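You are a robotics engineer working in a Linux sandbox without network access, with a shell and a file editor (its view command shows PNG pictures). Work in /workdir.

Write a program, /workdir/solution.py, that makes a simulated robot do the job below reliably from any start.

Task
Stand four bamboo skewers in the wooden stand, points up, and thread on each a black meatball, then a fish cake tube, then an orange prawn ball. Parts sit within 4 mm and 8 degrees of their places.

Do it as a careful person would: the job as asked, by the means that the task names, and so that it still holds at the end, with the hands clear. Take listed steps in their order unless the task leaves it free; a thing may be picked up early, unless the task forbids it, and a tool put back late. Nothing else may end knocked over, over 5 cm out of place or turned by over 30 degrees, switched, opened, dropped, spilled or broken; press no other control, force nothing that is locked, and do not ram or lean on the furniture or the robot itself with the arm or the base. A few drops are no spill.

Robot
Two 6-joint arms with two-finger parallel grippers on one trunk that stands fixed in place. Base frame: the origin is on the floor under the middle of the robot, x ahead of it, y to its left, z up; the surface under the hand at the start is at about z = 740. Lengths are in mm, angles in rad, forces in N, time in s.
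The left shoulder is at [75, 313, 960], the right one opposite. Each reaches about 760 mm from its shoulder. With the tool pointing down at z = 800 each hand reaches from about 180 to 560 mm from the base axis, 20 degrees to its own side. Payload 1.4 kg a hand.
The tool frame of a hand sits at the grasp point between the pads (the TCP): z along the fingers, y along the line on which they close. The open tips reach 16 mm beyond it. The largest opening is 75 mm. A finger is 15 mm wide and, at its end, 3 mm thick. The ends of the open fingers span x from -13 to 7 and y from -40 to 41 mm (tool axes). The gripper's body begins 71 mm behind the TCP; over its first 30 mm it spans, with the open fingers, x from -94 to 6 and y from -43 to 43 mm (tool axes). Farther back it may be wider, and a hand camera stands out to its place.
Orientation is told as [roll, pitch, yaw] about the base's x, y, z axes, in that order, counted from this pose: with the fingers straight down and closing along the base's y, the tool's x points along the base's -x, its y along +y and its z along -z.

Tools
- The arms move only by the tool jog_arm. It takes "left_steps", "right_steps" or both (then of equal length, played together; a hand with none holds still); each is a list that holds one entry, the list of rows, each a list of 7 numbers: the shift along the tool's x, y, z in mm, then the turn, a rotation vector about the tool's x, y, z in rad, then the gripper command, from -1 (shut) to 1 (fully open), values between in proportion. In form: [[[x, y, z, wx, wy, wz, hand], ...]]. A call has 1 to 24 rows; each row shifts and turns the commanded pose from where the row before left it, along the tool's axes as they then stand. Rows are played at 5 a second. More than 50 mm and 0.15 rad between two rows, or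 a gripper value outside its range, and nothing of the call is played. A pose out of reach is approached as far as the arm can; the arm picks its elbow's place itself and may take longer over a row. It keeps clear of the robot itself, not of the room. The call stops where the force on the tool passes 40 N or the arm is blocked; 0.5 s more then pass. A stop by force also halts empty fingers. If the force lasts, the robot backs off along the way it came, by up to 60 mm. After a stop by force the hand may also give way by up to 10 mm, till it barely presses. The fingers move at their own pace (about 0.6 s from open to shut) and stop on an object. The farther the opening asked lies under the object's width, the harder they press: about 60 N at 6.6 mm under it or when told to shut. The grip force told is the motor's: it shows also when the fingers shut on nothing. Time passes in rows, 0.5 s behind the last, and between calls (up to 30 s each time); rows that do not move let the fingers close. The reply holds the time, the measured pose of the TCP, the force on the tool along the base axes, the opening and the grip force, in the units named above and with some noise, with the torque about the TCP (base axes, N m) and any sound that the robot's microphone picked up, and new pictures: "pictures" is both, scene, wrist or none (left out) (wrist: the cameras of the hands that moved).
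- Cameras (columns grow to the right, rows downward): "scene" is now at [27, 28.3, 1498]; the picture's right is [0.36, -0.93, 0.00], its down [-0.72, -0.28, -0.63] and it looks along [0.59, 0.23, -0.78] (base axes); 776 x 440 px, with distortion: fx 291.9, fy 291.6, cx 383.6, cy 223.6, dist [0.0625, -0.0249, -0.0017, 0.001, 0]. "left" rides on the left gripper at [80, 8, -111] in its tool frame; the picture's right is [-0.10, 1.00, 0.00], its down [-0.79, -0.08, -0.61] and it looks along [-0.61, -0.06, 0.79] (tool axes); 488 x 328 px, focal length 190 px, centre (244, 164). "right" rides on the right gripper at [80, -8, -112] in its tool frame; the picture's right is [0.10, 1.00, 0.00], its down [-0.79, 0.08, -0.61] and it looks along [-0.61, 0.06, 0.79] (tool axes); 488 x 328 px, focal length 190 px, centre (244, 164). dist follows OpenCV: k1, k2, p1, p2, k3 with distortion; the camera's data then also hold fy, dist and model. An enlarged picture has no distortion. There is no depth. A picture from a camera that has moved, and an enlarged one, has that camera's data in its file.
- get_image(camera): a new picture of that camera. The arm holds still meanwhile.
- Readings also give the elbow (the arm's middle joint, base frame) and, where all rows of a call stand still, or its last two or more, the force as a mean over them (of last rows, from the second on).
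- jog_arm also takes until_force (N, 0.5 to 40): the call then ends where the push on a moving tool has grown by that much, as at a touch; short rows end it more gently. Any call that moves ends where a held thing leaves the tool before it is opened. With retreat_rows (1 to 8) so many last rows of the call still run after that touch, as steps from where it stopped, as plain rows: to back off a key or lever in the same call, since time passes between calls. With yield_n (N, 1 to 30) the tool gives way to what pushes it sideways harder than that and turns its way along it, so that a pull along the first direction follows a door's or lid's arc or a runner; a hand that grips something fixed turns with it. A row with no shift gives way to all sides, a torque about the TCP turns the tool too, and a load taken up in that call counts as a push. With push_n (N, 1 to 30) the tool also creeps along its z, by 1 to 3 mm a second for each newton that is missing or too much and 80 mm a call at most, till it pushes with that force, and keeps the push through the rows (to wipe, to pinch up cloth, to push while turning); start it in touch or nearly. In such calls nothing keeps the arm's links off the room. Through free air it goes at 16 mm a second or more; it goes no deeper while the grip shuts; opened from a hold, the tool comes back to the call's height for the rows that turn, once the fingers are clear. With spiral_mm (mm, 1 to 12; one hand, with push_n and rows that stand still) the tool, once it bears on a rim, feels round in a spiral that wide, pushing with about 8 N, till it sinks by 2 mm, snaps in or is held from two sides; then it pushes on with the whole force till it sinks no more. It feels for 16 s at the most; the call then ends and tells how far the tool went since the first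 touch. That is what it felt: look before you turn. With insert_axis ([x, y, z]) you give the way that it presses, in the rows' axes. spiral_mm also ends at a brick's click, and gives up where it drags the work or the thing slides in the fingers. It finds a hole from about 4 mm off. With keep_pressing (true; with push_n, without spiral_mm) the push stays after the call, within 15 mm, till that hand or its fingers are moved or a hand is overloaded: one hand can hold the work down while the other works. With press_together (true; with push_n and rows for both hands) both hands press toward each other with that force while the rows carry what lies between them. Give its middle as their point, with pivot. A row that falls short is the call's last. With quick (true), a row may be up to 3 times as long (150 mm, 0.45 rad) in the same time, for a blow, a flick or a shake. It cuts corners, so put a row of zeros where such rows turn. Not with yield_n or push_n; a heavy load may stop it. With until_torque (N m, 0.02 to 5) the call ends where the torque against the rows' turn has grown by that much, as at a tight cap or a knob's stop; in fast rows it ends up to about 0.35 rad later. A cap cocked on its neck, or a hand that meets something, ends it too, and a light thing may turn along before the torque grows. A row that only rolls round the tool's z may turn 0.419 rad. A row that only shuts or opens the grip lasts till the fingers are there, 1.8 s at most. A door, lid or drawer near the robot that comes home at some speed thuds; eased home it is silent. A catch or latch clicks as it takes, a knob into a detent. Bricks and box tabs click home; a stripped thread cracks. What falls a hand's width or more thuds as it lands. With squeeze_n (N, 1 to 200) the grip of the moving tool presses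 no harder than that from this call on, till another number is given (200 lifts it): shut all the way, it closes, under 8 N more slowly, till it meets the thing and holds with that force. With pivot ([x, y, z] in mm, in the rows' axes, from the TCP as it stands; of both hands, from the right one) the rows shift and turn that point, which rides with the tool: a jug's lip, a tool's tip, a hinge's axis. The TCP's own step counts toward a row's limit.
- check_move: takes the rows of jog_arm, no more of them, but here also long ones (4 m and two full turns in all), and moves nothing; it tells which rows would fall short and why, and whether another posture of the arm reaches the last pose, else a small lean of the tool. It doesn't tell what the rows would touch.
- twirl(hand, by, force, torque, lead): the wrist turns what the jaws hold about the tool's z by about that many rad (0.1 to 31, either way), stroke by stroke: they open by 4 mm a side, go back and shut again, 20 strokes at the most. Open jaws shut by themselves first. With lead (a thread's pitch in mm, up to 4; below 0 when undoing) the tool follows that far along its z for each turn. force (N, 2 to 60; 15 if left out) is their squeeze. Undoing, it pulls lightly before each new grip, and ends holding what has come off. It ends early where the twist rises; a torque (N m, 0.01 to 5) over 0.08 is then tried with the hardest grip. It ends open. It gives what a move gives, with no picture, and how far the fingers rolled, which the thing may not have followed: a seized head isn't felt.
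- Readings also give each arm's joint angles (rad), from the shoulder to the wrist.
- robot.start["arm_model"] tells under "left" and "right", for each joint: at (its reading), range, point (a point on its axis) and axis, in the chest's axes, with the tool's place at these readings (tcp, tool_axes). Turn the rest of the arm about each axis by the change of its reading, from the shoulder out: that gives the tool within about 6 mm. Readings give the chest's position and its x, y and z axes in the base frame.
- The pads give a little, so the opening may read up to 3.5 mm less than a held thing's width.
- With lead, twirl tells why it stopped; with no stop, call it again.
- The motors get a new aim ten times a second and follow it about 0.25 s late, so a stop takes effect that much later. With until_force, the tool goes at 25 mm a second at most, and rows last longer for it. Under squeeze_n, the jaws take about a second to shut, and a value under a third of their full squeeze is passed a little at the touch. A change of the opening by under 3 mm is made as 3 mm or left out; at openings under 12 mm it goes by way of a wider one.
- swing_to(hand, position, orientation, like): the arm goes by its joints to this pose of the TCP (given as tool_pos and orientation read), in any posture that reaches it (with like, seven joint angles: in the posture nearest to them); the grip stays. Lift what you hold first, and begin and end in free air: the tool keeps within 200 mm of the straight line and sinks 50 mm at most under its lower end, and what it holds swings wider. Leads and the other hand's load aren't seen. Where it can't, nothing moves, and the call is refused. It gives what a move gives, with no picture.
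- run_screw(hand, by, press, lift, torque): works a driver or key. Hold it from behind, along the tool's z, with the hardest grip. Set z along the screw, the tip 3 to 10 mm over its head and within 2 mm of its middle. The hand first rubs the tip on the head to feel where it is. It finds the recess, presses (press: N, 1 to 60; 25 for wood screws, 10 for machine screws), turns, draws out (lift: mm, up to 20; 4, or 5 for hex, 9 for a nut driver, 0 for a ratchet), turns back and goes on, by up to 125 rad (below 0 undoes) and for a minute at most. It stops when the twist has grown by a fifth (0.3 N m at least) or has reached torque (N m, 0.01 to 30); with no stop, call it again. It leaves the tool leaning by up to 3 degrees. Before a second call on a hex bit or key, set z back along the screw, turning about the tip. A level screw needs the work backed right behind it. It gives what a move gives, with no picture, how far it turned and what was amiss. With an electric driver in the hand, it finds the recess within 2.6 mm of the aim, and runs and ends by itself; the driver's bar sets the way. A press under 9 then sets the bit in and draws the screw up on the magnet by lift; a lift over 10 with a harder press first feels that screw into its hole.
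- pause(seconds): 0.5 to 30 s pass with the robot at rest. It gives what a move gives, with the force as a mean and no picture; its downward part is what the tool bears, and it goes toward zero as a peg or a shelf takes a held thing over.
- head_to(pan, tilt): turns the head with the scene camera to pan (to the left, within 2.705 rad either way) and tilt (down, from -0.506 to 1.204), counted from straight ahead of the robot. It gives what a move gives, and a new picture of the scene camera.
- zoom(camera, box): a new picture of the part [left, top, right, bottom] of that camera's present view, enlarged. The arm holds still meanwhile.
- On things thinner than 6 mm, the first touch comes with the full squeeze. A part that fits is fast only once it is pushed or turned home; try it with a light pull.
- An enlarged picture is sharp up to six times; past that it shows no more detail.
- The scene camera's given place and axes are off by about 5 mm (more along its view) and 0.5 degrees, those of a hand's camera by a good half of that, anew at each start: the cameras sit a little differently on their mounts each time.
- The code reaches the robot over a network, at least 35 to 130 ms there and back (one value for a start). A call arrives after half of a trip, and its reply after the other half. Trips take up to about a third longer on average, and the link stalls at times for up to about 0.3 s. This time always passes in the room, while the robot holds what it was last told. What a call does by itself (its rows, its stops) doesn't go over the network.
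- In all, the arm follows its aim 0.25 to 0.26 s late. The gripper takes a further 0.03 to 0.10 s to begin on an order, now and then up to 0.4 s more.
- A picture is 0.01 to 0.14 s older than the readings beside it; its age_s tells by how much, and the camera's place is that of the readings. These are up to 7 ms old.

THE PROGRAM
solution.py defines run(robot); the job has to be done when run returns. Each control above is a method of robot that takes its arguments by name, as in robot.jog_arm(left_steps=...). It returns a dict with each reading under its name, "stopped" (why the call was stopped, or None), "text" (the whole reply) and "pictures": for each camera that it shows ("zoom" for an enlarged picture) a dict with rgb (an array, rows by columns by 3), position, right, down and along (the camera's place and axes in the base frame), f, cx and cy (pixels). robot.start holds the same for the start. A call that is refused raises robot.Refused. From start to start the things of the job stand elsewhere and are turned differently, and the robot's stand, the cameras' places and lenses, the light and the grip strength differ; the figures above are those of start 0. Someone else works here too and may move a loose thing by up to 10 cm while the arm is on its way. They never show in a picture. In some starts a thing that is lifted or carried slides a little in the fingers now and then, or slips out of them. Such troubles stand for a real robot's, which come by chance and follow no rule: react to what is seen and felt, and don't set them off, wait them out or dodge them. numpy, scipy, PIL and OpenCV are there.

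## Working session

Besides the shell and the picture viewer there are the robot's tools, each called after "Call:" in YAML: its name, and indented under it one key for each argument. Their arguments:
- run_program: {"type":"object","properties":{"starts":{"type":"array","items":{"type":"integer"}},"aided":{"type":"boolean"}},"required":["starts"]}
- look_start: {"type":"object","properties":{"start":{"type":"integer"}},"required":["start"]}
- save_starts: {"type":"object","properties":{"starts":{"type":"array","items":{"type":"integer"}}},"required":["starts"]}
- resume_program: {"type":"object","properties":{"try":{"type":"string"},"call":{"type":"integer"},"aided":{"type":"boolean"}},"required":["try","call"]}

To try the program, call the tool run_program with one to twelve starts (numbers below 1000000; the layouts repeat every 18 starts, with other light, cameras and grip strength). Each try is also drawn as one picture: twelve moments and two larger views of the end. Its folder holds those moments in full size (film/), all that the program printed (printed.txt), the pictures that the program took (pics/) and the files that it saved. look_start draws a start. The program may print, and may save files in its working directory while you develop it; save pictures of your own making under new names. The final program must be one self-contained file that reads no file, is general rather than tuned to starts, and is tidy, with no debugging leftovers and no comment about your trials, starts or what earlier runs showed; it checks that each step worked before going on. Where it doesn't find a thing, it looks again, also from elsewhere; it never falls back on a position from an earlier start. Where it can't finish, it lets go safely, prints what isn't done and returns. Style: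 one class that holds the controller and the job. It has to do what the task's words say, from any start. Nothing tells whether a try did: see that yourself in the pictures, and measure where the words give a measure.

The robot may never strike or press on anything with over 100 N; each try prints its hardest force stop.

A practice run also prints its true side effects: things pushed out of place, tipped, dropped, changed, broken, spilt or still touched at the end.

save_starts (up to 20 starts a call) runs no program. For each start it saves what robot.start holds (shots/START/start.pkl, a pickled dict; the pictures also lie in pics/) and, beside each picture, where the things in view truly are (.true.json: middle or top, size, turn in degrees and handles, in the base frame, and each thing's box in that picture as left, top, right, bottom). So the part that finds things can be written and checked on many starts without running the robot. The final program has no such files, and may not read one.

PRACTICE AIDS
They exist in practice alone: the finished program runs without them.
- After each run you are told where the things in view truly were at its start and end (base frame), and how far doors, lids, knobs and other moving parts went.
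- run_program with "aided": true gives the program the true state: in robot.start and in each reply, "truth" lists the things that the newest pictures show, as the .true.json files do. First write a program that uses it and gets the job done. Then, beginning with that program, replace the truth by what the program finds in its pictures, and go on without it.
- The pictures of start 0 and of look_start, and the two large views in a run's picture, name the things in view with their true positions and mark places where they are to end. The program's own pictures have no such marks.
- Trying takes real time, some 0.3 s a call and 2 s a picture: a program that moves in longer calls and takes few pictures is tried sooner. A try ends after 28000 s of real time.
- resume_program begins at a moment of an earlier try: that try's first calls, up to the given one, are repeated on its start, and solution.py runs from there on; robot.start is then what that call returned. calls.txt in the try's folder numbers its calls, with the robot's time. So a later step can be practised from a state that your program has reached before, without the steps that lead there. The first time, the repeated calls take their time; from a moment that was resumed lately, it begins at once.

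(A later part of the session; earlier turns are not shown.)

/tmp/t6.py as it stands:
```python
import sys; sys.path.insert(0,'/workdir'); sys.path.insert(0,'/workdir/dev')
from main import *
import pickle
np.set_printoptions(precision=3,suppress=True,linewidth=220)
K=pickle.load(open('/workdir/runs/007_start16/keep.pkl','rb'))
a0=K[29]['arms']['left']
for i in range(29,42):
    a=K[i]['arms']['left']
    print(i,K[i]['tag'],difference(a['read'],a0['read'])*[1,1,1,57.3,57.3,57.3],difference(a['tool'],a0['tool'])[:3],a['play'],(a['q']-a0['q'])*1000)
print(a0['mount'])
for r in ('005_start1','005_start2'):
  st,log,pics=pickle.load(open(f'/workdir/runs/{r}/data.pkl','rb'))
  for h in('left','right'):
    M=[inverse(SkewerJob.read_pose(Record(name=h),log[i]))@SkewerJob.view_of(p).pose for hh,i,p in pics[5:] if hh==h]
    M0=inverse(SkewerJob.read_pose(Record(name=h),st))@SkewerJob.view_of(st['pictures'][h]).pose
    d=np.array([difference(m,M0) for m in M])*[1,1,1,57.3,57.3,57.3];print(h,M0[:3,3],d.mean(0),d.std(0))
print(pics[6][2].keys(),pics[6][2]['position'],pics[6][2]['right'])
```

```bash
cd /workdir && cat src/45_survey.py src/50_ready.py
```

```text
    def hole_axis(self, part):
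        """The axis of a ball's hole that best suits the pictures of it, and how plainly the hole shows."""
        score = np.zeros(len(DIRECTIONS))
        for view in part.views:
            facing = DIRECTIONS @ unit(view.pose[:3, 3] - view.middle)
            darkness = self.hole_darkness(view, view.middle, DIRECTIONS * np.sign(facing)[:, None])
            score += np.clip((np.abs(facing) - 0.35) / 0.2, 0, 1) * (darkness - 0.2) - 0.02 * facing ** 2
        best = np.argmax(score - 0.005 * DIRECTIONS[:, 2])
        return DIRECTIONS[best], score[best]

    @staticmethod
    def hole_darkness(view, centre, axes):
        """How much darker it is in the mouth of a hole with each of these axes than to both sides of it."""
        sight = unit(view.pose[:3, 3] - centre)
        light = blurred(view.rgb[..., :2].mean(-1), 0.9 * view.f / np.linalg.norm(view.pose[:3, 3] - centre)) + 8
        across = unit(np.cross(axes, sight))
        inward = np.cross(across, axes)
        around = [sample(light, project(view, centre + 10.5 * axes + 7.5 * side)) for side in (across, inward, -across)]
        return 1 - sample(light, project(view, centre + 9.5 * axes)) / np.min(around, 0)

    # ------------------------------------------------------------------ what is on the table

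    def floor_under(self, points):
        """The height of the table, the board, the holder or the stand under points."""
        height = np.full(np.shape(points)[:-1], TABLE_Z)
        for box, place in ((BOARD, self.board), (HOLDER, self.holder), (STAND, self.stand)):
            over = np.all(np.abs(carry(inverse(place), points)[..., :2]) < box[1, :2] + 3, -1)
            height = np.where(over, box[1, 2], height)
        return height

    def from_above(self, view, z):
        """A grid of points over the table at a height, their colours in a view, and which of them it shows."""
        grid = np.stack(np.meshgrid(*(np.arange(*span, MAP_STEP) for span in TABLE_MAP), z, indexing="ij"), -1)[:, :, 0]
        points = carry(self.board, grid.reshape(-1, 3)).reshape(grid.shape)
        pixels = project(view, points)
        return points, sample(blurred(view.rgb / view.white, 0.7), pixels), in_picture(view, pixels, 6)

    def behind_fixtures(self, view, points, margin=0.0):
        grown = np.array([[-margin], [margin]])
        return np.any([hidden_by_box(box + grown, place, view.pose[:3, 3], points)
                       for box, place in ((STAND, self.stand), (HOLDER, self.holder), (CARD, self.board))], 0)

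    def find_clutter(self, view):
        """Take each large coloured patch that is not part of the kit for a heap to keep clear of."""
        points, colours, _ = self.from_above(view, TABLE_Z)
        coloured = (np.abs(hues(colours)).max(0) > 0.2) & ~self.behind_fixtures(view, points, 8)
        patches = cv2.morphologyEx(coloured.astype(np.uint8), cv2.MORPH_CLOSE, np.ones((5, 5)))
        depth = cv2.distanceTransform(patches, cv2.DIST_L2, 5) * MAP_STEP
        labels = cv2.connectedComponents(patches)[1]
        heap = np.isin(labels, labels[depth > 30]) & (depth > 4)
        heap[np.any(np.indices(heap.shape) % 8, 0)] = False
        radius = np.minimum(depth[heap], 100)
        self.clutter = spheres(points[heap] + np.outer(0.5 * radius + 5, UP), radius + 10)

    def blobs(self, view):
        """Places, the likeliest first, where a view shows an unknown patch of a part's size that is no shadow."""
        eye, found = view.pose[:3, 3], []
        known = spheres([part.pose[:3, 3] for part in self.parts], 16)
        for floor in (BOARD_Z, STAND[1, 2]):
            points, colours, shown = self.from_above(view, floor + 8)
            under = self.floor_under(points)
            shown &= (np.abs(under - floor) < 12) & ~self.behind_fixtures(view, points, 5)
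            shown &= box_distance(LABEL, carry(inverse(self.stand), at_height(view, project(view, points), LABEL[0, 2]))) > 3
            shown[shown] = ~hidden_by_spheres(known, eye, points[shown])
            if not shown.any():
                continue
            colours[~shown] = np.median(colours[shown & (under == under[shown].max())], 0)
            change = np.log((colours + 10) / (cv2.medianBlur(np.clip(colours, 0, 255).astype(np.uint8), 35) + 10.0))
            grey = change.mean(-1)
            tinted = np.linalg.norm(change - grey[..., None], axis=-1)
            unlike = shown * np.minimum(np.maximum(grey, 0) + 2.5 * np.maximum(-grey - 0.45, 0) + 5 * tinted, 1)
            score = blurred(unlike, 6 / MAP_STEP) - blurred(unlike, 16 / MAP_STEP)
            peaks = shown & (score > 0.06) & (score == cv2.dilate(score, np.ones((9, 9))))
            middles = at_height(view, project(view, points[peaks]), under[peaks, None] + 8) + 4.5 * UP
            free = ~hidden_by_spheres(self.clutter - [0, 0, 0, 10], eye, middles)
            found += zip(score[peaks][free], middles[free])
        return [middle for _, middle in sorted(found, key=lambda blob: -blob[0])]

    def examine(self, view, middle, kinds):
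        """The piece of food of one of these kinds that a close view shows near a point, or None.

        It is not taken as sure if it lies on the stand, or where a hand has reached for one in vain.
        """
        level = [turn(UP * yaw)[:, 0] for yaw in np.arange(6) * np.pi / 6]
        best, most = None, 0.0
        for kind, axis in [(kind, axis) for kind in kinds for axis in [UP] + level * (kind is TUBE)]:
            part = Record(kind=kind, skewer=None, views=[], pose=pose(middle, turn_onto(UP, axis)))
            for doubt in (5, 1):
                pixel, height = project(view, part.pose[:3, 3]), kind.half if axis is UP else kind.radius
                floor = self.floor_under(at_height(view, pixel, max(middle[2], BOARD_Z + height)))
                part.pose[:3, 3] = at_height(view, pixel, floor + height)
                part.pose, share = self.fit_thing(part, [view], np.diag([doubt, doubt, 0.3, 0, 0, 0.2 * (axis is not UP)]))
            centre = part.pose[:3, 3]
            if share < (0.55 if kind is TUBE and axis is UP else 0.72) or self.covered(view, centre[None])[0] or not self.has_tint(view, part):
                continue
            facing = part.pose[:3, 2] @ unit(view.pose[:3, 3] - centre)
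            if kind is TUBE and abs(facing) > 0.6:
                end = part.pose[:3, 2] * np.sign(facing)
                share += 0.2 if self.hole_darkness(view, centre + end, end[None])[0] > 0.35 else -1
            if share > most:
                best, most = part, share
        if best is not None:
            self.orient(best, view)
            centre = best.pose[:3, 3]
            best.sure = centre[2] < STAND[1, 2] and all(np.linalg.norm(centre - place) > 12 for place in self.doubted)
        return best

    def has_tint(self, view, part):
        """Whether what shows inside a part's outline has the part's colour."""
        centre = part.pose[:3, 3]
        inside = centre + 8 * (DIRECTIONS[::20] * [1, 1, 0]) @ turn_onto(UP, unit(view.pose[:3, 3] - centre)).T
        inside = inside[~self.covered(view, inside, part) & in_picture(view, project(view, inside))]
        if len(inside) < 15:
            return False
        colours = sample(blurred(view.rgb / view.white, 1.5), project(view, inside))
        tint = *np.median(hues(colours), 1), np.median(colours) / np.percentile(view.rgb, 80)
        return all(low < value < high for value, (low, high) in zip(tint, part.kind.tint))

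    def orient(self, part, view):
        """Set a ball's axis by its hole, with one more view. One that leans only a little stands on its flat end."""
        if part.kind is not TUBE:
            part.views.append(Record(**vars(view), middle=part.pose[:3, 3]))
            axis = self.hole_axis(part)[0]
            part.pose = pose(part.pose[:3, 3], turn_onto(UP, UP if angle_between(axis, UP) < 18 * DEG else axis))

    def missing_food(self):
        return [kind for kind in FOOD if sum(part.kind is kind and part.sure for part in self.parts) < COUNT]

    def find_food(self, wide, close_view):
        """Add the loose food that a wide view shows, until every piece is known."""
        views = []
        for shift in (0, 8, -8):
            for middle in self.blobs(wide)[:20] if self.missing_food() else []:
                middle = middle + shift * unit((middle - wide.pose[:3, 3]) * [1, 1, 0])
                if not self.missing_food() or self.covered(wide, middle[None])[0]:
                    continue
                view = next((view for view in views if in_picture(view, project(view, middle), 55)), None)
                if view is None:
                    view = close_view(middle, 160)
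                    views.append(view)
                part = self.examine(view, middle, self.missing_food())
                self.parts += [part] * (part is not None)

    def slots(self):
        return [self.stand @ pose([0, y, STAND_FLOOR]) for y in STAND_SLOTS]

    def free_slots(self):
        """Numbers and poses of the stand's slots that have no skewer."""
        taken = [skewer.slot for skewer in self.standing()]
        return [(index, slot) for index, slot in enumerate(self.slots()) if index not in taken]

    def free_holder_slots(self):
        """The same for the holder, whose slots have no number."""
        slots = [self.holder @ pose([0, y, HOLDER_FLOOR]) for y in HOLDER_SLOTS]
        return [(None, slot) for slot in slots
                if all(np.linalg.norm(slot[:3, 3] - thing.pose[:3, 3]) > 10 for thing in self.things())]

    def standing(self):
        return [skewer for skewer in self.skewers if skewer.slot is not None]

    def food_on(self, skewer):
        return [part for part in self.parts if part.skewer is skewer]

    def loose_food(self):
        return [part for part in self.parts if part.skewer is None]

    def measure_skewer(self, skewer, views, slot):
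        """Find how a skewer leans in a slot, and move its food along. Returns whether the views show it."""
        before, skewer.pose = skewer.pose, slot
        place, share = self.fit_thing(skewer, views, LEAN_SPREAD, LEAN_PIVOT)
        skewer.pose = place if share > 0.45 else before
        for part in self.food_on(skewer):
            part.pose = skewer.pose @ pose(part.kind.seat * UP)
        return share > 0.45

    def is_seated(self, part, views):
        """Whether the views show a part in its seat on its skewer."""
        part.pose = part.skewer.pose @ pose(part.kind.seat * UP)
        part.pose, share = self.fit_thing(part, views, np.diag([1.5, 1.5, 1.2, 0, 0, 0]))
        return bool(share > 0.4) and any(self.has_tint(view, part) for view in views)

    def find_skewers(self, close_view):
        """Add the skewers that stand in the stand, with their food, and those in the holder."""
        view = close_view(carry(self.stand, 835 * UP), 160)
        for skewer in self.standing():
            self.find_threaded_food(skewer, view)
        for index, slot in self.free_slots():
            skewer = Record(kind=SKEWER, pose=slot, slot=index)
            self.find_threaded_food(skewer, view)
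            if self.measure_skewer(skewer, [view], slot) or self.food_on(skewer):
                self.skewers.append(skewer)
        if len(self.skewers) < COUNT:
            view = close_view(carry(self.holder, 835 * UP), 160)
            for index, slot in self.free_holder_slots():
                skewer = Record(kind=SKEWER, pose=slot, slot=index)
                if len(self.skewers) < COUNT and self.measure_skewer(skewer, [view], slot):
                    self.skewers.append(skewer)

    def find_threaded_food(self, skewer, view):
        for kind in self.missing_food()[::-1]:
            part = Record(kind=kind, skewer=skewer, views=[], sure=True)
            if all(other.kind is not kind for other in self.food_on(skewer)) and self.is_seated(part, [view]):
                self.parts.append(part)

    def survey(self):
        """Move the arms aside and find anew all but what they hold; what is missing, with their cameras too."""
        self.park()
        self.find_fixtures()
        loads = [arm.load for arm in self.arms if arm.load is not None]
        self.skewers = [thing for thing in loads if thing.kind is SKEWER]
        self.parts = [thing for thing in loads if thing.kind is not SKEWER]
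        for arm in self.arms:
            arm.watch = self.facing_stand(-55 * DEG * arm.side, 45 * DEG, 265, 985)
        wide = self.scene_view(carry(self.board, [-50, 0, BOARD_Z]), 600)
        self.find_clutter(wide)
        self.find_skewers(self.scene_view)
        self.find_food(wide, self.scene_view)
        for go_to, arm in product((self.watch, self.overlook), self.arms):
            if (self.missing_food() or len(self.skewers) < COUNT) and arm.calibrated and arm.load is None:
                go_to(arm)
                self.find_skewers(partial(self.look_closely, arm))
                self.find_food(arm.whole, partial(self.look_closely, arm))
        self.parts = [part for part in self.parts if part.sure or part.kind in self.missing_food()]

    # ------------------------------------------------------------------ getting ready

    def facing_stand(self, heading, tilt, distance, height):
        return pose(carry(self.stand, height * UP) - distance * turn(UP * heading)[:, 0], tool_axes(heading, tilt))

    def is_at(self, arm, target, within=20):
        return pose_gap(self.tool(arm), target) < within

    def park(self):
        for arm in (self.busy, self.other(self.busy)):
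            if not self.is_at(arm, arm.aside):
                self.travel(arm, arm.aside)

    def watch(self, arm):
        """Bring an arm to where its camera sees the stand from the side."""
        if self.is_at(arm, arm.watch):
            return
        self.travel(arm, arm.watch)
        self.set_opening(arm, FULL_OPENING)
        if not self.look(arm):
            raise RuntimeError(f"the {arm.name} camera doesn't find the stand where it was")

    def overlook(self, arm):
        """Bring an arm to somewhere over its half of the table, and look."""
        place = self.random.normal(carry(self.board, [-250, 210 * arm.side, 970]), [10, 30, 10])
        self.travel(arm, pose(place, TOOL_DOWN))
        self.look(arm)

    def calibrate(self, arm):
        """Learn an arm's errors, and where its fingers are, from several views of the stand."""
        self.park()
        self.busy = arm
        self.set_opening(arm, FULL_OPENING)
        ahead, matches = bearing(self.stand[:3, 3] - arm.points[0]), 0
        for swing, tilt, distance, height in self.random.normal(CALIBRATION_POSES, (3, 2, 5, 0)):
            target = self.facing_stand(ahead + swing * arm.side * DEG, tilt * DEG, distance, height + 70 * bool(self.standing()))
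            if self.rate(arm, [target], FULL_OPENING, self.things()) > 0:
                self.travel(arm, shifted(target, max(960 - height, 0) * UP * (matches == 0)))
                matches += self.look(arm)
                arm.finger_views.append(self.enlarge(arm.name, arm.whole, project(with_pose(arm.whole, arm.mount), np.zeros(3)), 80))
        tool_fix = self.find_fingertips(arm, arm.finger_views) if matches >= 3 else None
        if tool_fix is None:
            raise RuntimeError(f"the {arm.name} hand couldn't be located in its pictures")
        arm.tool_fix, arm.calibrated, arm.finger_views = tool_fix, True, []
```

```bash
cd /workdir && cat src/60_handle.py
```

```text
    # ------------------------------------------------------------------ gripping and letting go

    def approach(self, arm, thing, point, axes, way_in):
        """Travel to where the hand comes at a point of a thing from, with the other arm watching."""
        self.watch(self.other(arm))
        self.busy = arm
        target = gripping(carry(thing.pose, point) + way_in, axes)
        if abs(arm.width - thing.kind.opening) > 3:
            self.set_opening(arm, thing.kind.opening)
        self.travel(arm, target)
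        arm.way_out = target

    def sight(self, arm, thing, point):
        """Find a thing anew in the hand's own picture, so that the two agree. Returns the picture."""
        self.look(arm)
        if thing.kind is SKEWER:
            view = self.look_closely(arm, carry(thing.pose, point), 80)
            place, share = self.fit_thing(thing, [view], np.diag([1.5, 1.5, 1.0, 0.8 * DEG, 0.8 * DEG, 0]), LEAN_PIVOT)
        else:
            view = self.look_closely(arm, thing.pose[:3, 3], 35)
            place, share = self.fit_thing(thing, [view], np.diag([2.0, 2.0, 1.5, 0, 0, 0]))
        if share < (0.68 if thing.kind is TUBE else 0.5):
            raise RuntimeError(f"the {thing.kind.name} is no longer where it was seen")
        thing.pose = place
        return view

    def close_on(self, arm, thing, point, axes):
        """Bring the pads about a point of a thing, and grip it gently."""
        self.glide(arm, gripping(carry(thing.pose, point) + 3 * UP, axes))
        self.sight(arm, thing, point)
        if not self.settle(arm, GRASP, carry(thing.pose, point), (2.0, 1.0, 2.0)):
            raise RuntimeError(f"the {arm.name} hand didn't come to rest at the {thing.kind.name}")
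        hold = inverse(self.tool(arm)) @ thing.pose
        axes, by_ends = hold[:3, :3], abs(hold[1, 2]) > 0.9
        if not self.grip(arm, thing.kind, by_ends):
            self.set_opening(arm, thing.kind.opening)
            raise RuntimeError(f"the {arm.name} fingers don't feel the {thing.kind.name}")
        if thing.kind.body is not BALL and not by_ends:
            axes = turn_onto(axes[:, 2], unit(axes[:, 2] * [1, 0, 1])) @ axes
        arm.load, arm.hold = thing, pose(carry(hold, point) * [1, 0, 1] - axes @ point, axes)
        self.carry_load(arm)

    def let_go(self, arm):
        self.set_opening(arm, arm.load.kind.opening)
        arm.load = None

    def draw_back(self, arm):
        """Leave a tight spot by the way that the hand came in."""
        way_out, arm.way_out = arm.way_out, None
        if way_out is not None:
            self.glide(arm, way_out, 8)

    def close_views(self, arm, point, half_width):
        """A point as the arm's own camera and that of the watching arm see it."""
        self.look(arm)
        return [self.look_closely(eye, point, half_width) for eye in (arm, self.other(arm))]

    def measure_load(self, arm, views):
        """Find how the load sits between the fingers, in which it may have slid or turned."""
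        thing, side = arm.load, self.tool(arm)[:3, 1]
        across = unit(np.cross(side, thing.pose[:3, 2]))
        axes = np.transpose([across, side, np.cross(across, side)])
        shifts, turns = ((2, 0.8, 10), (1, 3, 3)) if thing.kind is SKEWER else ((2, 0.8, 2), (0, 5 * (thing.kind is TUBE), 0))
        spread = block_diag(axes * shifts, axes * turns * DEG)
        pivot, best, most = carry(inverse(arm.hold), GRASP), None, 0.45 if self.feels_load(arm) else 0.58
        for turned, wider in ((0, 1), (0, 3), (0, 2), (5, 2), (-5, 2), (10, 2), (-10, 2), (15, 2), (-15, 2)):
            turning = pose(GRASP, turn([0, turned * turns[1] * DEG, 0])) @ pose(-GRASP)
            thing.pose = self.tool(arm) @ turning @ arm.hold
            place, share = self.fit_thing(thing, views, wider * spread, pivot)
            if share - 0.04 * (wider - 1) - 0.005 * abs(turned) > most:
                best, most = place, share
            if most > 0.75:
                break
        if best is not None:
            arm.hold = inverse(self.tool(arm)) @ best
        self.carry_load(arm)
        if best is None:
            raise RuntimeError(f"the {thing.kind.name} doesn't show in the {arm.name} hand")

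    def check_load(self, arm):
        """A load that is held too lightly to be felt must show in the hand's picture."""
        if not self.feels_load(arm):
            self.look(arm)
            self.measure_load(arm, [self.look_closely(arm, arm.load.pose[:3, 3], 60)])

    def forget_load(self, arm):
        self.skewers = [skewer for skewer in self.skewers if skewer is not arm.load]
        self.parts = [part for part in self.parts if part is not arm.load]
        arm.load = None

    # ------------------------------------------------------------------ skewers

    @staticmethod
    def slot_visits(slot, hold):
        """Tool poses with a skewer over a slot and in it, and after letting go."""
        inside = slot @ inverse(hold)
        return [shifted(inside, 42 * UP), inside, shifted(inside, 40 * np.cross(UP, inside[..., :3, 1]))]

    def fetch_skewer(self):
        """Draw a skewer from the holder with a grip that suits a free slot."""
        grips = tool_axes(np.arange(-50, 61, 5) * DEG, np.arange(30, 56, 5) * DEG).reshape(-1, 3, 3)
        waiting = [skewer for skewer in self.skewers if skewer.slot is None]
        for (_, slot), skewer, arm in product(self.free_slots(), waiting, (self.right, self.left)):
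            holds = inverse(gripping(carry(skewer.pose, SKEWER_GRIP), grips)) @ skewer.pose
            visits = self.slot_visits(slot, holds) + self.slot_visits(skewer.pose, holds)
            scores = self.rate(arm, visits, SKEWER.opening, self.things(skewer))
            if scores.max() > 0:
                break
        else:
            raise RuntimeError("no further skewer is within reach")
        axes = grips[scores.argmax()]
        self.approach(arm, skewer, SKEWER_GRIP, axes, 40 * np.cross(UP, axes[:, 1]))
        self.sight(arm, skewer, SKEWER_GRIP)
        self.close_on(arm, skewer, SKEWER_GRIP, axes)
        arm.way_out = shifted(self.tool(arm), 42 * UP)
        self.draw_back(arm)
        self.check_load(arm)

    def insert_skewer(self, arm, slot):
        """Stand the held skewer in a slot and let go of it."""
        skewer = arm.load
        self.travel(arm, shifted(slot, 50 * UP) @ inverse(arm.hold))
        self.watch(self.other(arm))
        rim = slot[:3, 3] + (STAND[1, 2] - STAND_FLOOR) * UP
        for _ in range(6):
            self.draw_back(arm)
            self.glide(arm, shifted(slot, 41 * UP) @ inverse(arm.hold), 7)
            arm.way_out = self.tool(arm)
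            self.measure_load(arm, self.close_views(arm, carry(skewer.pose, TIP / 2), 115))
            if np.linalg.norm(difference(skewer.pose, slot)[3:]) > 2.5 * DEG or not self.enter(arm, arm.hold[:3, 3], rim, 6, 0.7):
                continue
            self.measure_load(arm, self.close_views(arm, carry(skewer.pose, TIP / 2), 115))
            if skewer.pose[2, 3] < rim[2] - 2.5 and np.linalg.norm((skewer.pose[:3, 3] - rim)[:2]) < 3:
                break
        else:
            raise RuntimeError("the skewer didn't go into its slot")
        for height in (11, 2):
            self.glide(arm, shifted(slot, height * UP) @ inverse(arm.hold), 4)
        self.settle(arm, carry(arm.hold, SKEWER_GRIP), carry(slot, SKEWER_GRIP) + 1.5 * UP, (1.0, 1.0, 2.0), tries=4)
        self.let_go(arm)
        skewer.pose, arm.way_out = slot, self.slot_visits(slot, arm.hold)[-1]
        self.draw_back(arm)
        if not self.measure_skewer(skewer, self.close_views(arm, carry(slot, TIP / 2), 115), slot):
            raise RuntimeError("the skewer doesn't show in its slot")

    def stand_skewer(self, arm, slots):
        """Stand the held skewer in the first of these slots that it can reach."""
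        for index, slot in slots:
            either_way = slot @ pose(axes=turn([0 * UP, np.pi * UP]))
            scores = self.rate(arm, self.slot_visits(either_way, arm.hold), SKEWER.opening, self.things())
            if scores.max() > 0:
                skewer = arm.load
                self.insert_skewer(arm, either_way[scores.argmax()])
                skewer.slot = index
                return
        raise RuntimeError("no free slot is within reach with the skewer as it is held")

    # ------------------------------------------------------------------ food

    @staticmethod
    def way_in(axes):
        return 45 * UP + 15 * np.cross(UP, axes[..., 1])

    @staticmethod
    def headings(arm, point):
        return bearing(point - arm.points[0]) + np.arange(-84, 85, 12) * DEG

    @staticmethod
    def is_upright(part):
        return abs(part.pose[2, 2]) > np.cos(10 * DEG)

    @staticmethod
    def upright_tilt(axis):
        """The tool's tilt at which a held axis, given in the tool frame, is upright."""
        return (np.arctan2(axis[..., 0], axis[..., 2]) + 75 * DEG) % np.pi - 75 * DEG

    def rate_grips(self, arm, part, tilts, things, by_ends=False):
        """Scores and tool axes of the grips across a part's hole, or by its ends, by tilt and heading."""
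        centre = part.pose[:3, 3] + 1.5 * UP
        along_hole = bearing(part.pose[:3, 2]) + np.array([0, np.pi])
        headings = self.headings(arm, centre) if self.is_upright(part) else along_hole + by_ends * np.pi / 2
        grips = tool_axes(headings, tilts)
        visits = [gripping(centre, grips), gripping(centre + self.way_in(grips), grips)]
        return self.rate(arm, visits, FOOD_OPENING, things, centre[2] - 10), grips

    def rate_threading(self, arm, skewer, kind, tilts):
        """Scores and tool axes of the ways to thread a kind of food on a skewer, by tilt and heading."""
        tip = carry(skewer.pose, TIP)
        grips = tool_axes(self.headings(arm, tip)[3:-3], tilts)
        visits = [gripping(tip + height * UP, grips) for height in (38, kind.release - TIP[2])]
        return self.rate(arm, visits, FOOD_OPENING, self.things(skewer, *self.food_on(skewer))), grips

    def rests_flat(self, part):
        """Whether a part stands upright, and not propped against the board's edge."""
        gap = box_distance(BOARD, carry(inverse(self.board), part.pose[:3, 3]))
        return self.is_upright(part) and (part.pose[2, 3] > BOARD_Z + 8 or gap > part.kind.radius + 1.2)

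    def skewers_to_be(self):
        return self.standing() + [Record(kind=SKEWER, pose=slot, slot=index) for index, slot in self.free_slots()]

    def threading_scores(self, skewers, kind=TUBE):
        """For each arm and tilt, how well it can thread on the hardest of these skewers."""
        return [np.min([self.rate_threading(arm, skewer, kind, THREADING_TILTS)[0].max(1) for skewer in skewers], 0) for arm in self.arms]

    def plan_threading(self, part, threading_scores):
        """The best arm and grip for threading a part, with all skewers standing. Its score is 0 if there is none."""
        best = Record(score=0.0)
        for arm, limits in zip(self.arms, threading_scores):
            tilts = THREADING_TILTS[limits > 0]
            if len(tilts) and self.rests_flat(part):
                scores, grips = self.rate_grips(arm, part, tilts, self.things(part) + self.skewers_to_be())
                scores = np.minimum(scores, limits[limits > 0, None]) + 0.05 * scores
                scores *= 1 - 0.2 * np.abs(tilts[:, None] - 35 * DEG) + 0.02 * (arm is self.busy)
                if scores.max() > best.score:
                    best = Record(score=scores.max(), arm=arm, part=part, axes=grips.reshape(-1, 3, 3)[scores.argmax()])
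        return best

    def plan_moving(self, part):
        """The best arm and grip for setting a part down elsewhere, upright if it can. Its score is 0 if there is none."""
        best = Record(score=0.0)
        for by_ends, arm in product((False, True), self.arms):
            scores, grips = self.rate_grips(arm, part, ALL_TILTS, self.things(part), by_ends)
            needed = self.upright_tilt(part.pose[:3, 2] @ grips)
            scores *= 0.001 if by_ends else np.exp(-np.maximum(np.abs(needed - 15 * DEG) - 30 * DEG, 0) / (15 * DEG))
            if scores.max() > best.score:
                best = Record(score=scores.max(), arm=arm, part=part, axes=grips.reshape(-1, 3, 3)[scores.argmax()])
        return best

    def fetch_food(self, plan, skewer):
        """Pick a part up for a skewer, or for setting it down again if that is None.

        If a closer look shows its hole to lie otherwise than thought, it is left for a new plan.
        """
        arm, part, axes = plan.arm, plan.part, plan.axes
        point = 1.5 * part.pose[2, :3]
        self.approach(arm, part, point, axes, self.way_in(axes))
        axis = part.pose[:3, 2]
        self.doubted.append(part.pose[:3, 3])
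        self.orient(part, self.sight(arm, part, point))
        if abs(axis @ part.pose[:3, 2]) > np.cos(15 * DEG) or len(part.views) > 4:
            self.close_on(arm, part, 1.5 * part.pose[2, :3], axes)
            arm.bound_for = None if skewer is None else skewer.slot
            self.draw_back(arm)
            self.check_load(arm)
        self.doubted.pop()
        arm.way_out, part.sure = None, True

    def free_spots(self, arm):
        """Level places, the handiest first, with nothing near them."""
        spots = carry(self.board, np.mgrid[-260:100:20, -400:401:20, 0:1].reshape(3, -1).T)
        spots[:, 2] = self.floor_under(spots)
        rings = spots[:, None] + 32 * np.array([turn(UP * angle)[:, 0] for angle in np.arange(8) * np.pi / 4])
        free = np.all(self.floor_under(rings) == spots[:, 2:], 1) & (spots[:, 2] <= BOARD_Z)
        balls = np.vstack([self.clutter, *map(self.placed_spheres, self.things())])
        free &= np.all(cdist(spots, balls[:, :3]) - balls[:, 3] > 45, 1)
        free &= ~self.behind_fixtures(self.scene, spots, 25)
        spots = spots[free]
        cost = np.abs(np.linalg.norm((spots - arm.points[0])[:, :2], axis=1) - 430)
        return spots[np.argsort(cost + 0.3 * np.linalg.norm(spots - self.stand[:3, 3], axis=1))]

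    def plan_setting_down(self, arm):
        """Where the held part can be set down, upright if it can, and the tool's pose for it."""
        part, needed = arm.load, self.upright_tilt(arm.hold[:3, 2])
        tilts = sorted([needed, *ALL_TILTS], key=lambda tilt: abs(tilt - needed) + 9 * (abs(tilt - 12 * DEG) > 45 * DEG))
        threading_scores = self.threading_scores(self.skewers_to_be())
        for tilt, spot in product(tilts[:8], self.free_spots(arm)[:120:4]):
            placed = Record(kind=part.kind, pose=pose(spot + part.kind.half * UP))
            scores, grips = self.rate_grips(arm, placed, tilt, self.things())
            if scores.max() > 0.8 and self.plan_threading(placed, threading_scores).score > 0.8:
                axes = grips[scores.argmax()]
                return pose(placed.pose[:3, 3] + UP - axes @ arm.hold[:3, 3], axes)
        raise RuntimeError(f"there is no place to set the {part.kind.name} down")

    def set_down(self, arm):
        """Set the held part down where it can be picked up for threading."""
        target = self.plan_setting_down(arm)
        self.travel(arm, shifted(target, self.way_in(target[:3, :3])))
        arm.way_out = self.tool(arm)
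        self.look(arm)
        self.check_load(arm)
        self.glide(arm, shifted(target, 5 * UP), 8)
        centre = arm.load.pose[:3, 3]
        rest = np.r_[centre[:2], self.floor_under(centre) + arm.load.kind.half + 0.5]
        self.settle(arm, arm.hold[:3, 3], rest, (4, 4, 1.0), tries=3)
        self.let_go(arm)
        self.draw_back(arm)

    @staticmethod
    def carrying(arm, centre, axes):
        """The tool's pose, with axes near these, at which the held part is upright and has this centre."""
        held = axes @ arm.hold[:3, 2]
        axes = turn_onto(held * np.sign(held[2]), UP) @ axes
        return pose(centre - axes @ arm.hold[:3, 3], axes)

    def sight_threading(self, arm, skewer):
        """Find the held part and the skewer in the same pictures. Returns the part's centre in the skewer's frame."""
        views = self.close_views(arm, carry(skewer.pose, TIP), 70)
        self.measure_load(arm, views)
        if not self.measure_skewer(skewer, views, self.slots()[skewer.slot]):
            raise RuntimeError("the skewer is no longer where it was seen")
        return carry(inverse(skewer.pose), arm.load.pose[:3, 3])

    def thread(self, arm, skewer):
        """Slip the held part over a skewer's point and bring it to its seat. Returns whether it went on."""
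        part, misses = arm.load, 0
        for _ in range(6):
            tilt = self.upright_tilt(arm.hold[:3, 2])
            scores, grips = self.rate_threading(arm, skewer, part.kind, tilt)
            if scores.max() == 0 or np.abs(THREADING_TILTS - tilt).min() > 8 * DEG or misses == 2:
                break
            axes = grips[scores.argmax()]
            self.travel(arm, self.carrying(arm, carry(skewer.pose, TIP) + 38 * UP, axes))
            self.watch(self.other(arm))
            self.glide(arm, self.carrying(arm, carry(skewer.pose, TIP) + 28 * UP, axes), 7)
            arm.way_out = self.tool(arm)
            self.sight_threading(arm, skewer)
            mouth = carry(arm.hold, -part.kind.half * np.sign(part.pose[2, 2]) * UP)
            if abs(part.pose[2, 2]) > np.cos(6 * DEG) and self.enter(arm, mouth, carry(skewer.pose, TIP), 11, 1.0):
                centre = self.sight_threading(arm, skewer)
                if np.linalg.norm(centre[:2]) < 4 and centre[2] < TIP[2] + part.kind.half - 6:
                    self.glide(arm, self.carrying(arm, carry(skewer.pose, TIP) - 12 * UP, axes), 4)
                    self.seat(arm, skewer, skewer.pose[:3, 3])
                    return True
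                misses += 1
            self.draw_back(arm)
        return False

    def seat(self, arm, skewer, foot):
        """Bring the part on a skewer down over a point at the skewer's foot, let go of it and see that it sits."""
        part, slot, axes = arm.load, self.slots()[skewer.slot], self.tool(arm)[:3, :3]
        goal = foot + part.kind.release * UP
        for height in np.linspace(part.pose[2, 3] - goal[2], 0, int(abs(part.pose[2, 3] - goal[2]) / 14) + 2)[1:]:
            self.glide(arm, self.carrying(arm, goal + (height + 1) * UP, axes), 4)
        self.measure_load(arm, self.close_views(arm, part.pose[:3, 3], 50))
        self.settle(arm, arm.hold[:3, 3], goal, (0.7, 0.9, 1.5), tries=5)
        self.let_go(arm)
        part.skewer, part.pose = skewer, skewer.pose @ pose(part.kind.seat * UP)
        arm.way_out = shifted(self.tool(arm), 65 * UP)
        self.draw_back(arm)
        views = self.close_views(arm, carry(slot, 95 * UP), 90)
        self.measure_skewer(skewer, views, slot)
        if not self.is_seated(part, views):
            raise RuntimeError(f"the {part.kind.name} doesn't show in its seat")

    def straighten(self, skewer):
        """Take a full skewer that leans in its slot by its last part, and set it upright with that as a counterweight."""
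        part = max(self.food_on(skewer), key=lambda part: part.kind.seat)
        arm, scores, grips = max(((arm, *self.rate_threading(arm, skewer, part.kind, THREADING_TILTS[2:6])) for arm in self.arms),
                                 key=lambda choice: choice[1].max())
        if scores.max() == 0:
            raise RuntimeError("a skewer that leans is not within reach")
        axes = grips.reshape(-1, 3, 3)[scores.argmax()]
        self.approach(arm, part, np.zeros(3), axes, 65 * UP)
        self.watch(self.other(arm))
        self.sight(arm, part, np.zeros(3))
        self.close_on(arm, part, np.zeros(3), axes)
        part.skewer, arm.bound_for = None, skewer.slot
        self.seat(arm, skewer, skewer.pose[:3, 3] - HOLE_PLAY * unit(skewer.pose[:3, 2] * [1, 1, 0]))
```

```bash
cd /workdir && cat src/70_job.py; cat dev/t6.py; cat dev/build.sh
```

```text
    # ------------------------------------------------------------------ the job

    def deliver(self, arm):
        """Bring what an arm holds to its place."""
        if arm.load.kind is SKEWER:
            self.stand_skewer(arm, self.free_slots())
            return
        skewers = [skewer for skewer in self.standing()
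                   if skewer.slot == arm.bound_for and len(self.food_on(skewer)) == FOOD.index(arm.load.kind)]
        if not skewers or not self.thread(arm, skewers[0]):
            self.set_down(arm)
            self.survey()

    def move_aside(self, parts):
        """Pick up the first of these parts that can be gripped, to set it down elsewhere. Returns whether one could."""
        for part in parts:
            plan = self.plan_moving(part)
            if plan.score > 0:
                self.fetch_food(plan, None)
                return True
        return False

    def awkward_food(self):
        """The parts that couldn't be threaded from where they lie once the skewers stand."""
        threading_scores = self.threading_scores(self.skewers_to_be())
        return (part for part in self.loose_food() if part.sure and self.plan_threading(part, threading_scores).score < 0.8)

    def fetch_next_food(self, skewer):
        kind = FOOD[len(self.food_on(skewer))]
        parts = [part for part in self.loose_food() if part.kind is kind]
        parts = [part for part in parts if part.sure] or parts
        if not parts:
            raise RuntimeError(f"no further {kind.name} was found")
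        threading_scores = self.threading_scores([skewer], kind)
        plan = max((self.plan_threading(part, threading_scores) for part in parts), key=lambda plan: plan.score)
        if plan.score > 0:
            self.fetch_food(plan, skewer)
            return
        gaps = cdist([other.pose[:3, 3] for other in self.loose_food()], [part.pose[:3, 3] for part in parts]).min(1)
        if not self.move_aside([self.loose_food()[k] for k in np.argsort(gaps) if gaps[k] < 120]):
            raise RuntimeError(f"no further {kind.name} is within reach")

    def inspect(self):
        """Look at the full stand with all three cameras: every part must be in its seat."""
        middle, views = carry(self.stand, 845 * UP), []
        for arm in (self.busy, self.other(self.busy)):
            self.watch(arm)
        for arm in self.arms:
            self.look(arm)
            views.append(self.look_closely(arm, middle, 140))
        views.append(self.scene_view(middle, 160))
        for skewer in self.standing():
            self.measure_skewer(skewer, views, self.slots()[skewer.slot])
        for part in self.parts:
            if part.skewer is not None and not self.is_seated(part, views):
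                raise RuntimeError(f"a {part.kind.name} doesn't show in its seat")

    def do_next_step(self):
        """Do the next step of the job. Returns whether there was one."""
        holding = [arm for arm in self.arms if arm.load is not None]
        waiting = sorted(self.standing(), key=lambda skewer: (len(self.food_on(skewer)), skewer.slot))
        if not (self.left.calibrated and self.right.calibrated):
            self.calibrate(self.right if self.left.calibrated else self.left)
        elif holding:
            self.deliver(holding[0])
        elif self.free_slots():
            if waiting or not self.move_aside(self.awkward_food()):
                self.fetch_skewer()
        elif len(self.food_on(waiting[0])) < len(FOOD):
            self.fetch_next_food(waiting[0])
        else:
            self.inspect()
            crooked = min(waiting, key=lambda skewer: skewer.pose[2, 2])
            if crooked.pose[2, 2] > np.cos(MOST_LEAN):
                return False
            self.straighten(crooked)
        return True

    def recover(self):
        """Back out of a step that failed. A load that is gone is forgotten; food in doubt will be set down."""
        if self.busy.aim is not None:
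            self.busy.shunned.append(self.busy.aim)
        for arm in self.arms:
            self.draw_back(arm)
            if arm.load is not None and not self.feels_load(arm):
                arm.bound_for = None
                try:
                    self.check_load(arm)
                except RuntimeError:
                    self.forget_load(arm)

    def put_away(self, arm):
        """Empty a hand: food goes on a free spot and a skewer back into the holder."""
        if arm.load is not None and arm.load.kind is SKEWER:
            self.stand_skewer(arm, self.free_holder_slots())
        elif arm.load is not None:
            self.set_down(arm)

    def lower_and_let_go(self, arm):
        """If a hand still holds something, lower that straight down to the table, or until it touches, and open."""
        if arm.load is not None:
            balls = self.placed_spheres(arm.load)
            height = np.min(balls[:, 2] - balls[:, 3] - self.floor_under(balls[:, :3]))
            start = arm.command
            self.play_rows(arm, [shifted(start, -max(height - 10, 0) * UP)], until_force=15)
            self.let_go(arm)
            self.play_rows(arm, [start])

    def finish(self, done):
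        """Empty the hands, move them clear, and tell what isn't done."""
        steps = [self.recover]
        for empty in (self.put_away, self.lower_and_let_go):
            steps += [partial(empty, self.left), partial(empty, self.right), self.park]
        for step in steps:
            try:
                step()
            except self.troubles as trouble:
                print(f"While finishing: {trouble}.")
        if done:
            print("All four skewers stand in the stand, each with a meatball, a tube and a prawn ball.")
            return
        threaded = [part.kind for part in self.parts if part.skewer is not None]
        left = [(COUNT - len(self.standing()), "skewer(s) to stand")]
        left += [(COUNT - sum(kind is other for other in threaded), f"{kind.name}(s) to thread") for kind in FOOD]
        print("Not done:", "".join(f"{count} {what}, " for count, what in left if count) + "the last check.")

    def run(self):
        done, troubles = False, 0
        for _ in range(MOST_STEPS):
            try:
                if not self.surveyed:
                    self.recover()
                    self.survey()
                    self.surveyed = True
                done = not self.do_next_step()
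            except self.troubles as trouble:
                print(f"Looking again, as {trouble}.")
                troubles, self.surveyed = troubles + 1, False
            if done or troubles == MOST_TROUBLES:
                break
        self.finish(done)


def run(robot):
    SkewerJob(robot).run()
from kp import *
s,_=pickle.load(open('/workdir/runs/037_start68/snaps.pkl','rb'));c=sorted(s);print(c)
for call in (c[3],c[-1]):
    j=snap('037_start68',call)
    p=min(j.parts,key=lambda p:np.linalg.norm(p.pose[:3,3]-[379,-159,752]))
    print(call,p.pose[:3,3],p.pose[:3,2],j.board[:3,3],j.plan_moving(p).score,[ (q.kind.name[0],q.pose[:2,3].round()) for q in j.loose_food()],len(j.clutter))
    for e in (False,True):
        sc,g=j.rate_grips(j.right,p,ALL_TILTS,j.things(p),e);print(sc.T)
    v=p.views[0]
    im=np.clip(v.rgb,0,255).astype(np.uint8);px=np.int32(project(v,p.pose[:3,3]));print(px,unit(v.pose[:3,3]-p.pose[:3,3]),np.linalg.norm(v.pose[:3,3]-p.pose[:3,3]))
    cv2.imwrite('/tmp/m.png',cv2.resize(im,None,fx=2,fy=2)[...,::-1])
    print(j.hole_darkness(v,v.middle,UP[None]))
    p.pose[:3,:3]=np.eye(3);print('upright',j.plan_moving(p).score)
#!/bin/bash
# build.sh [extra files appended]
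cd /workdir; cat src/[0-9]*.py > main.py; cat main.py "$@" > solution.py; python3 -m py_compile solution.py
```

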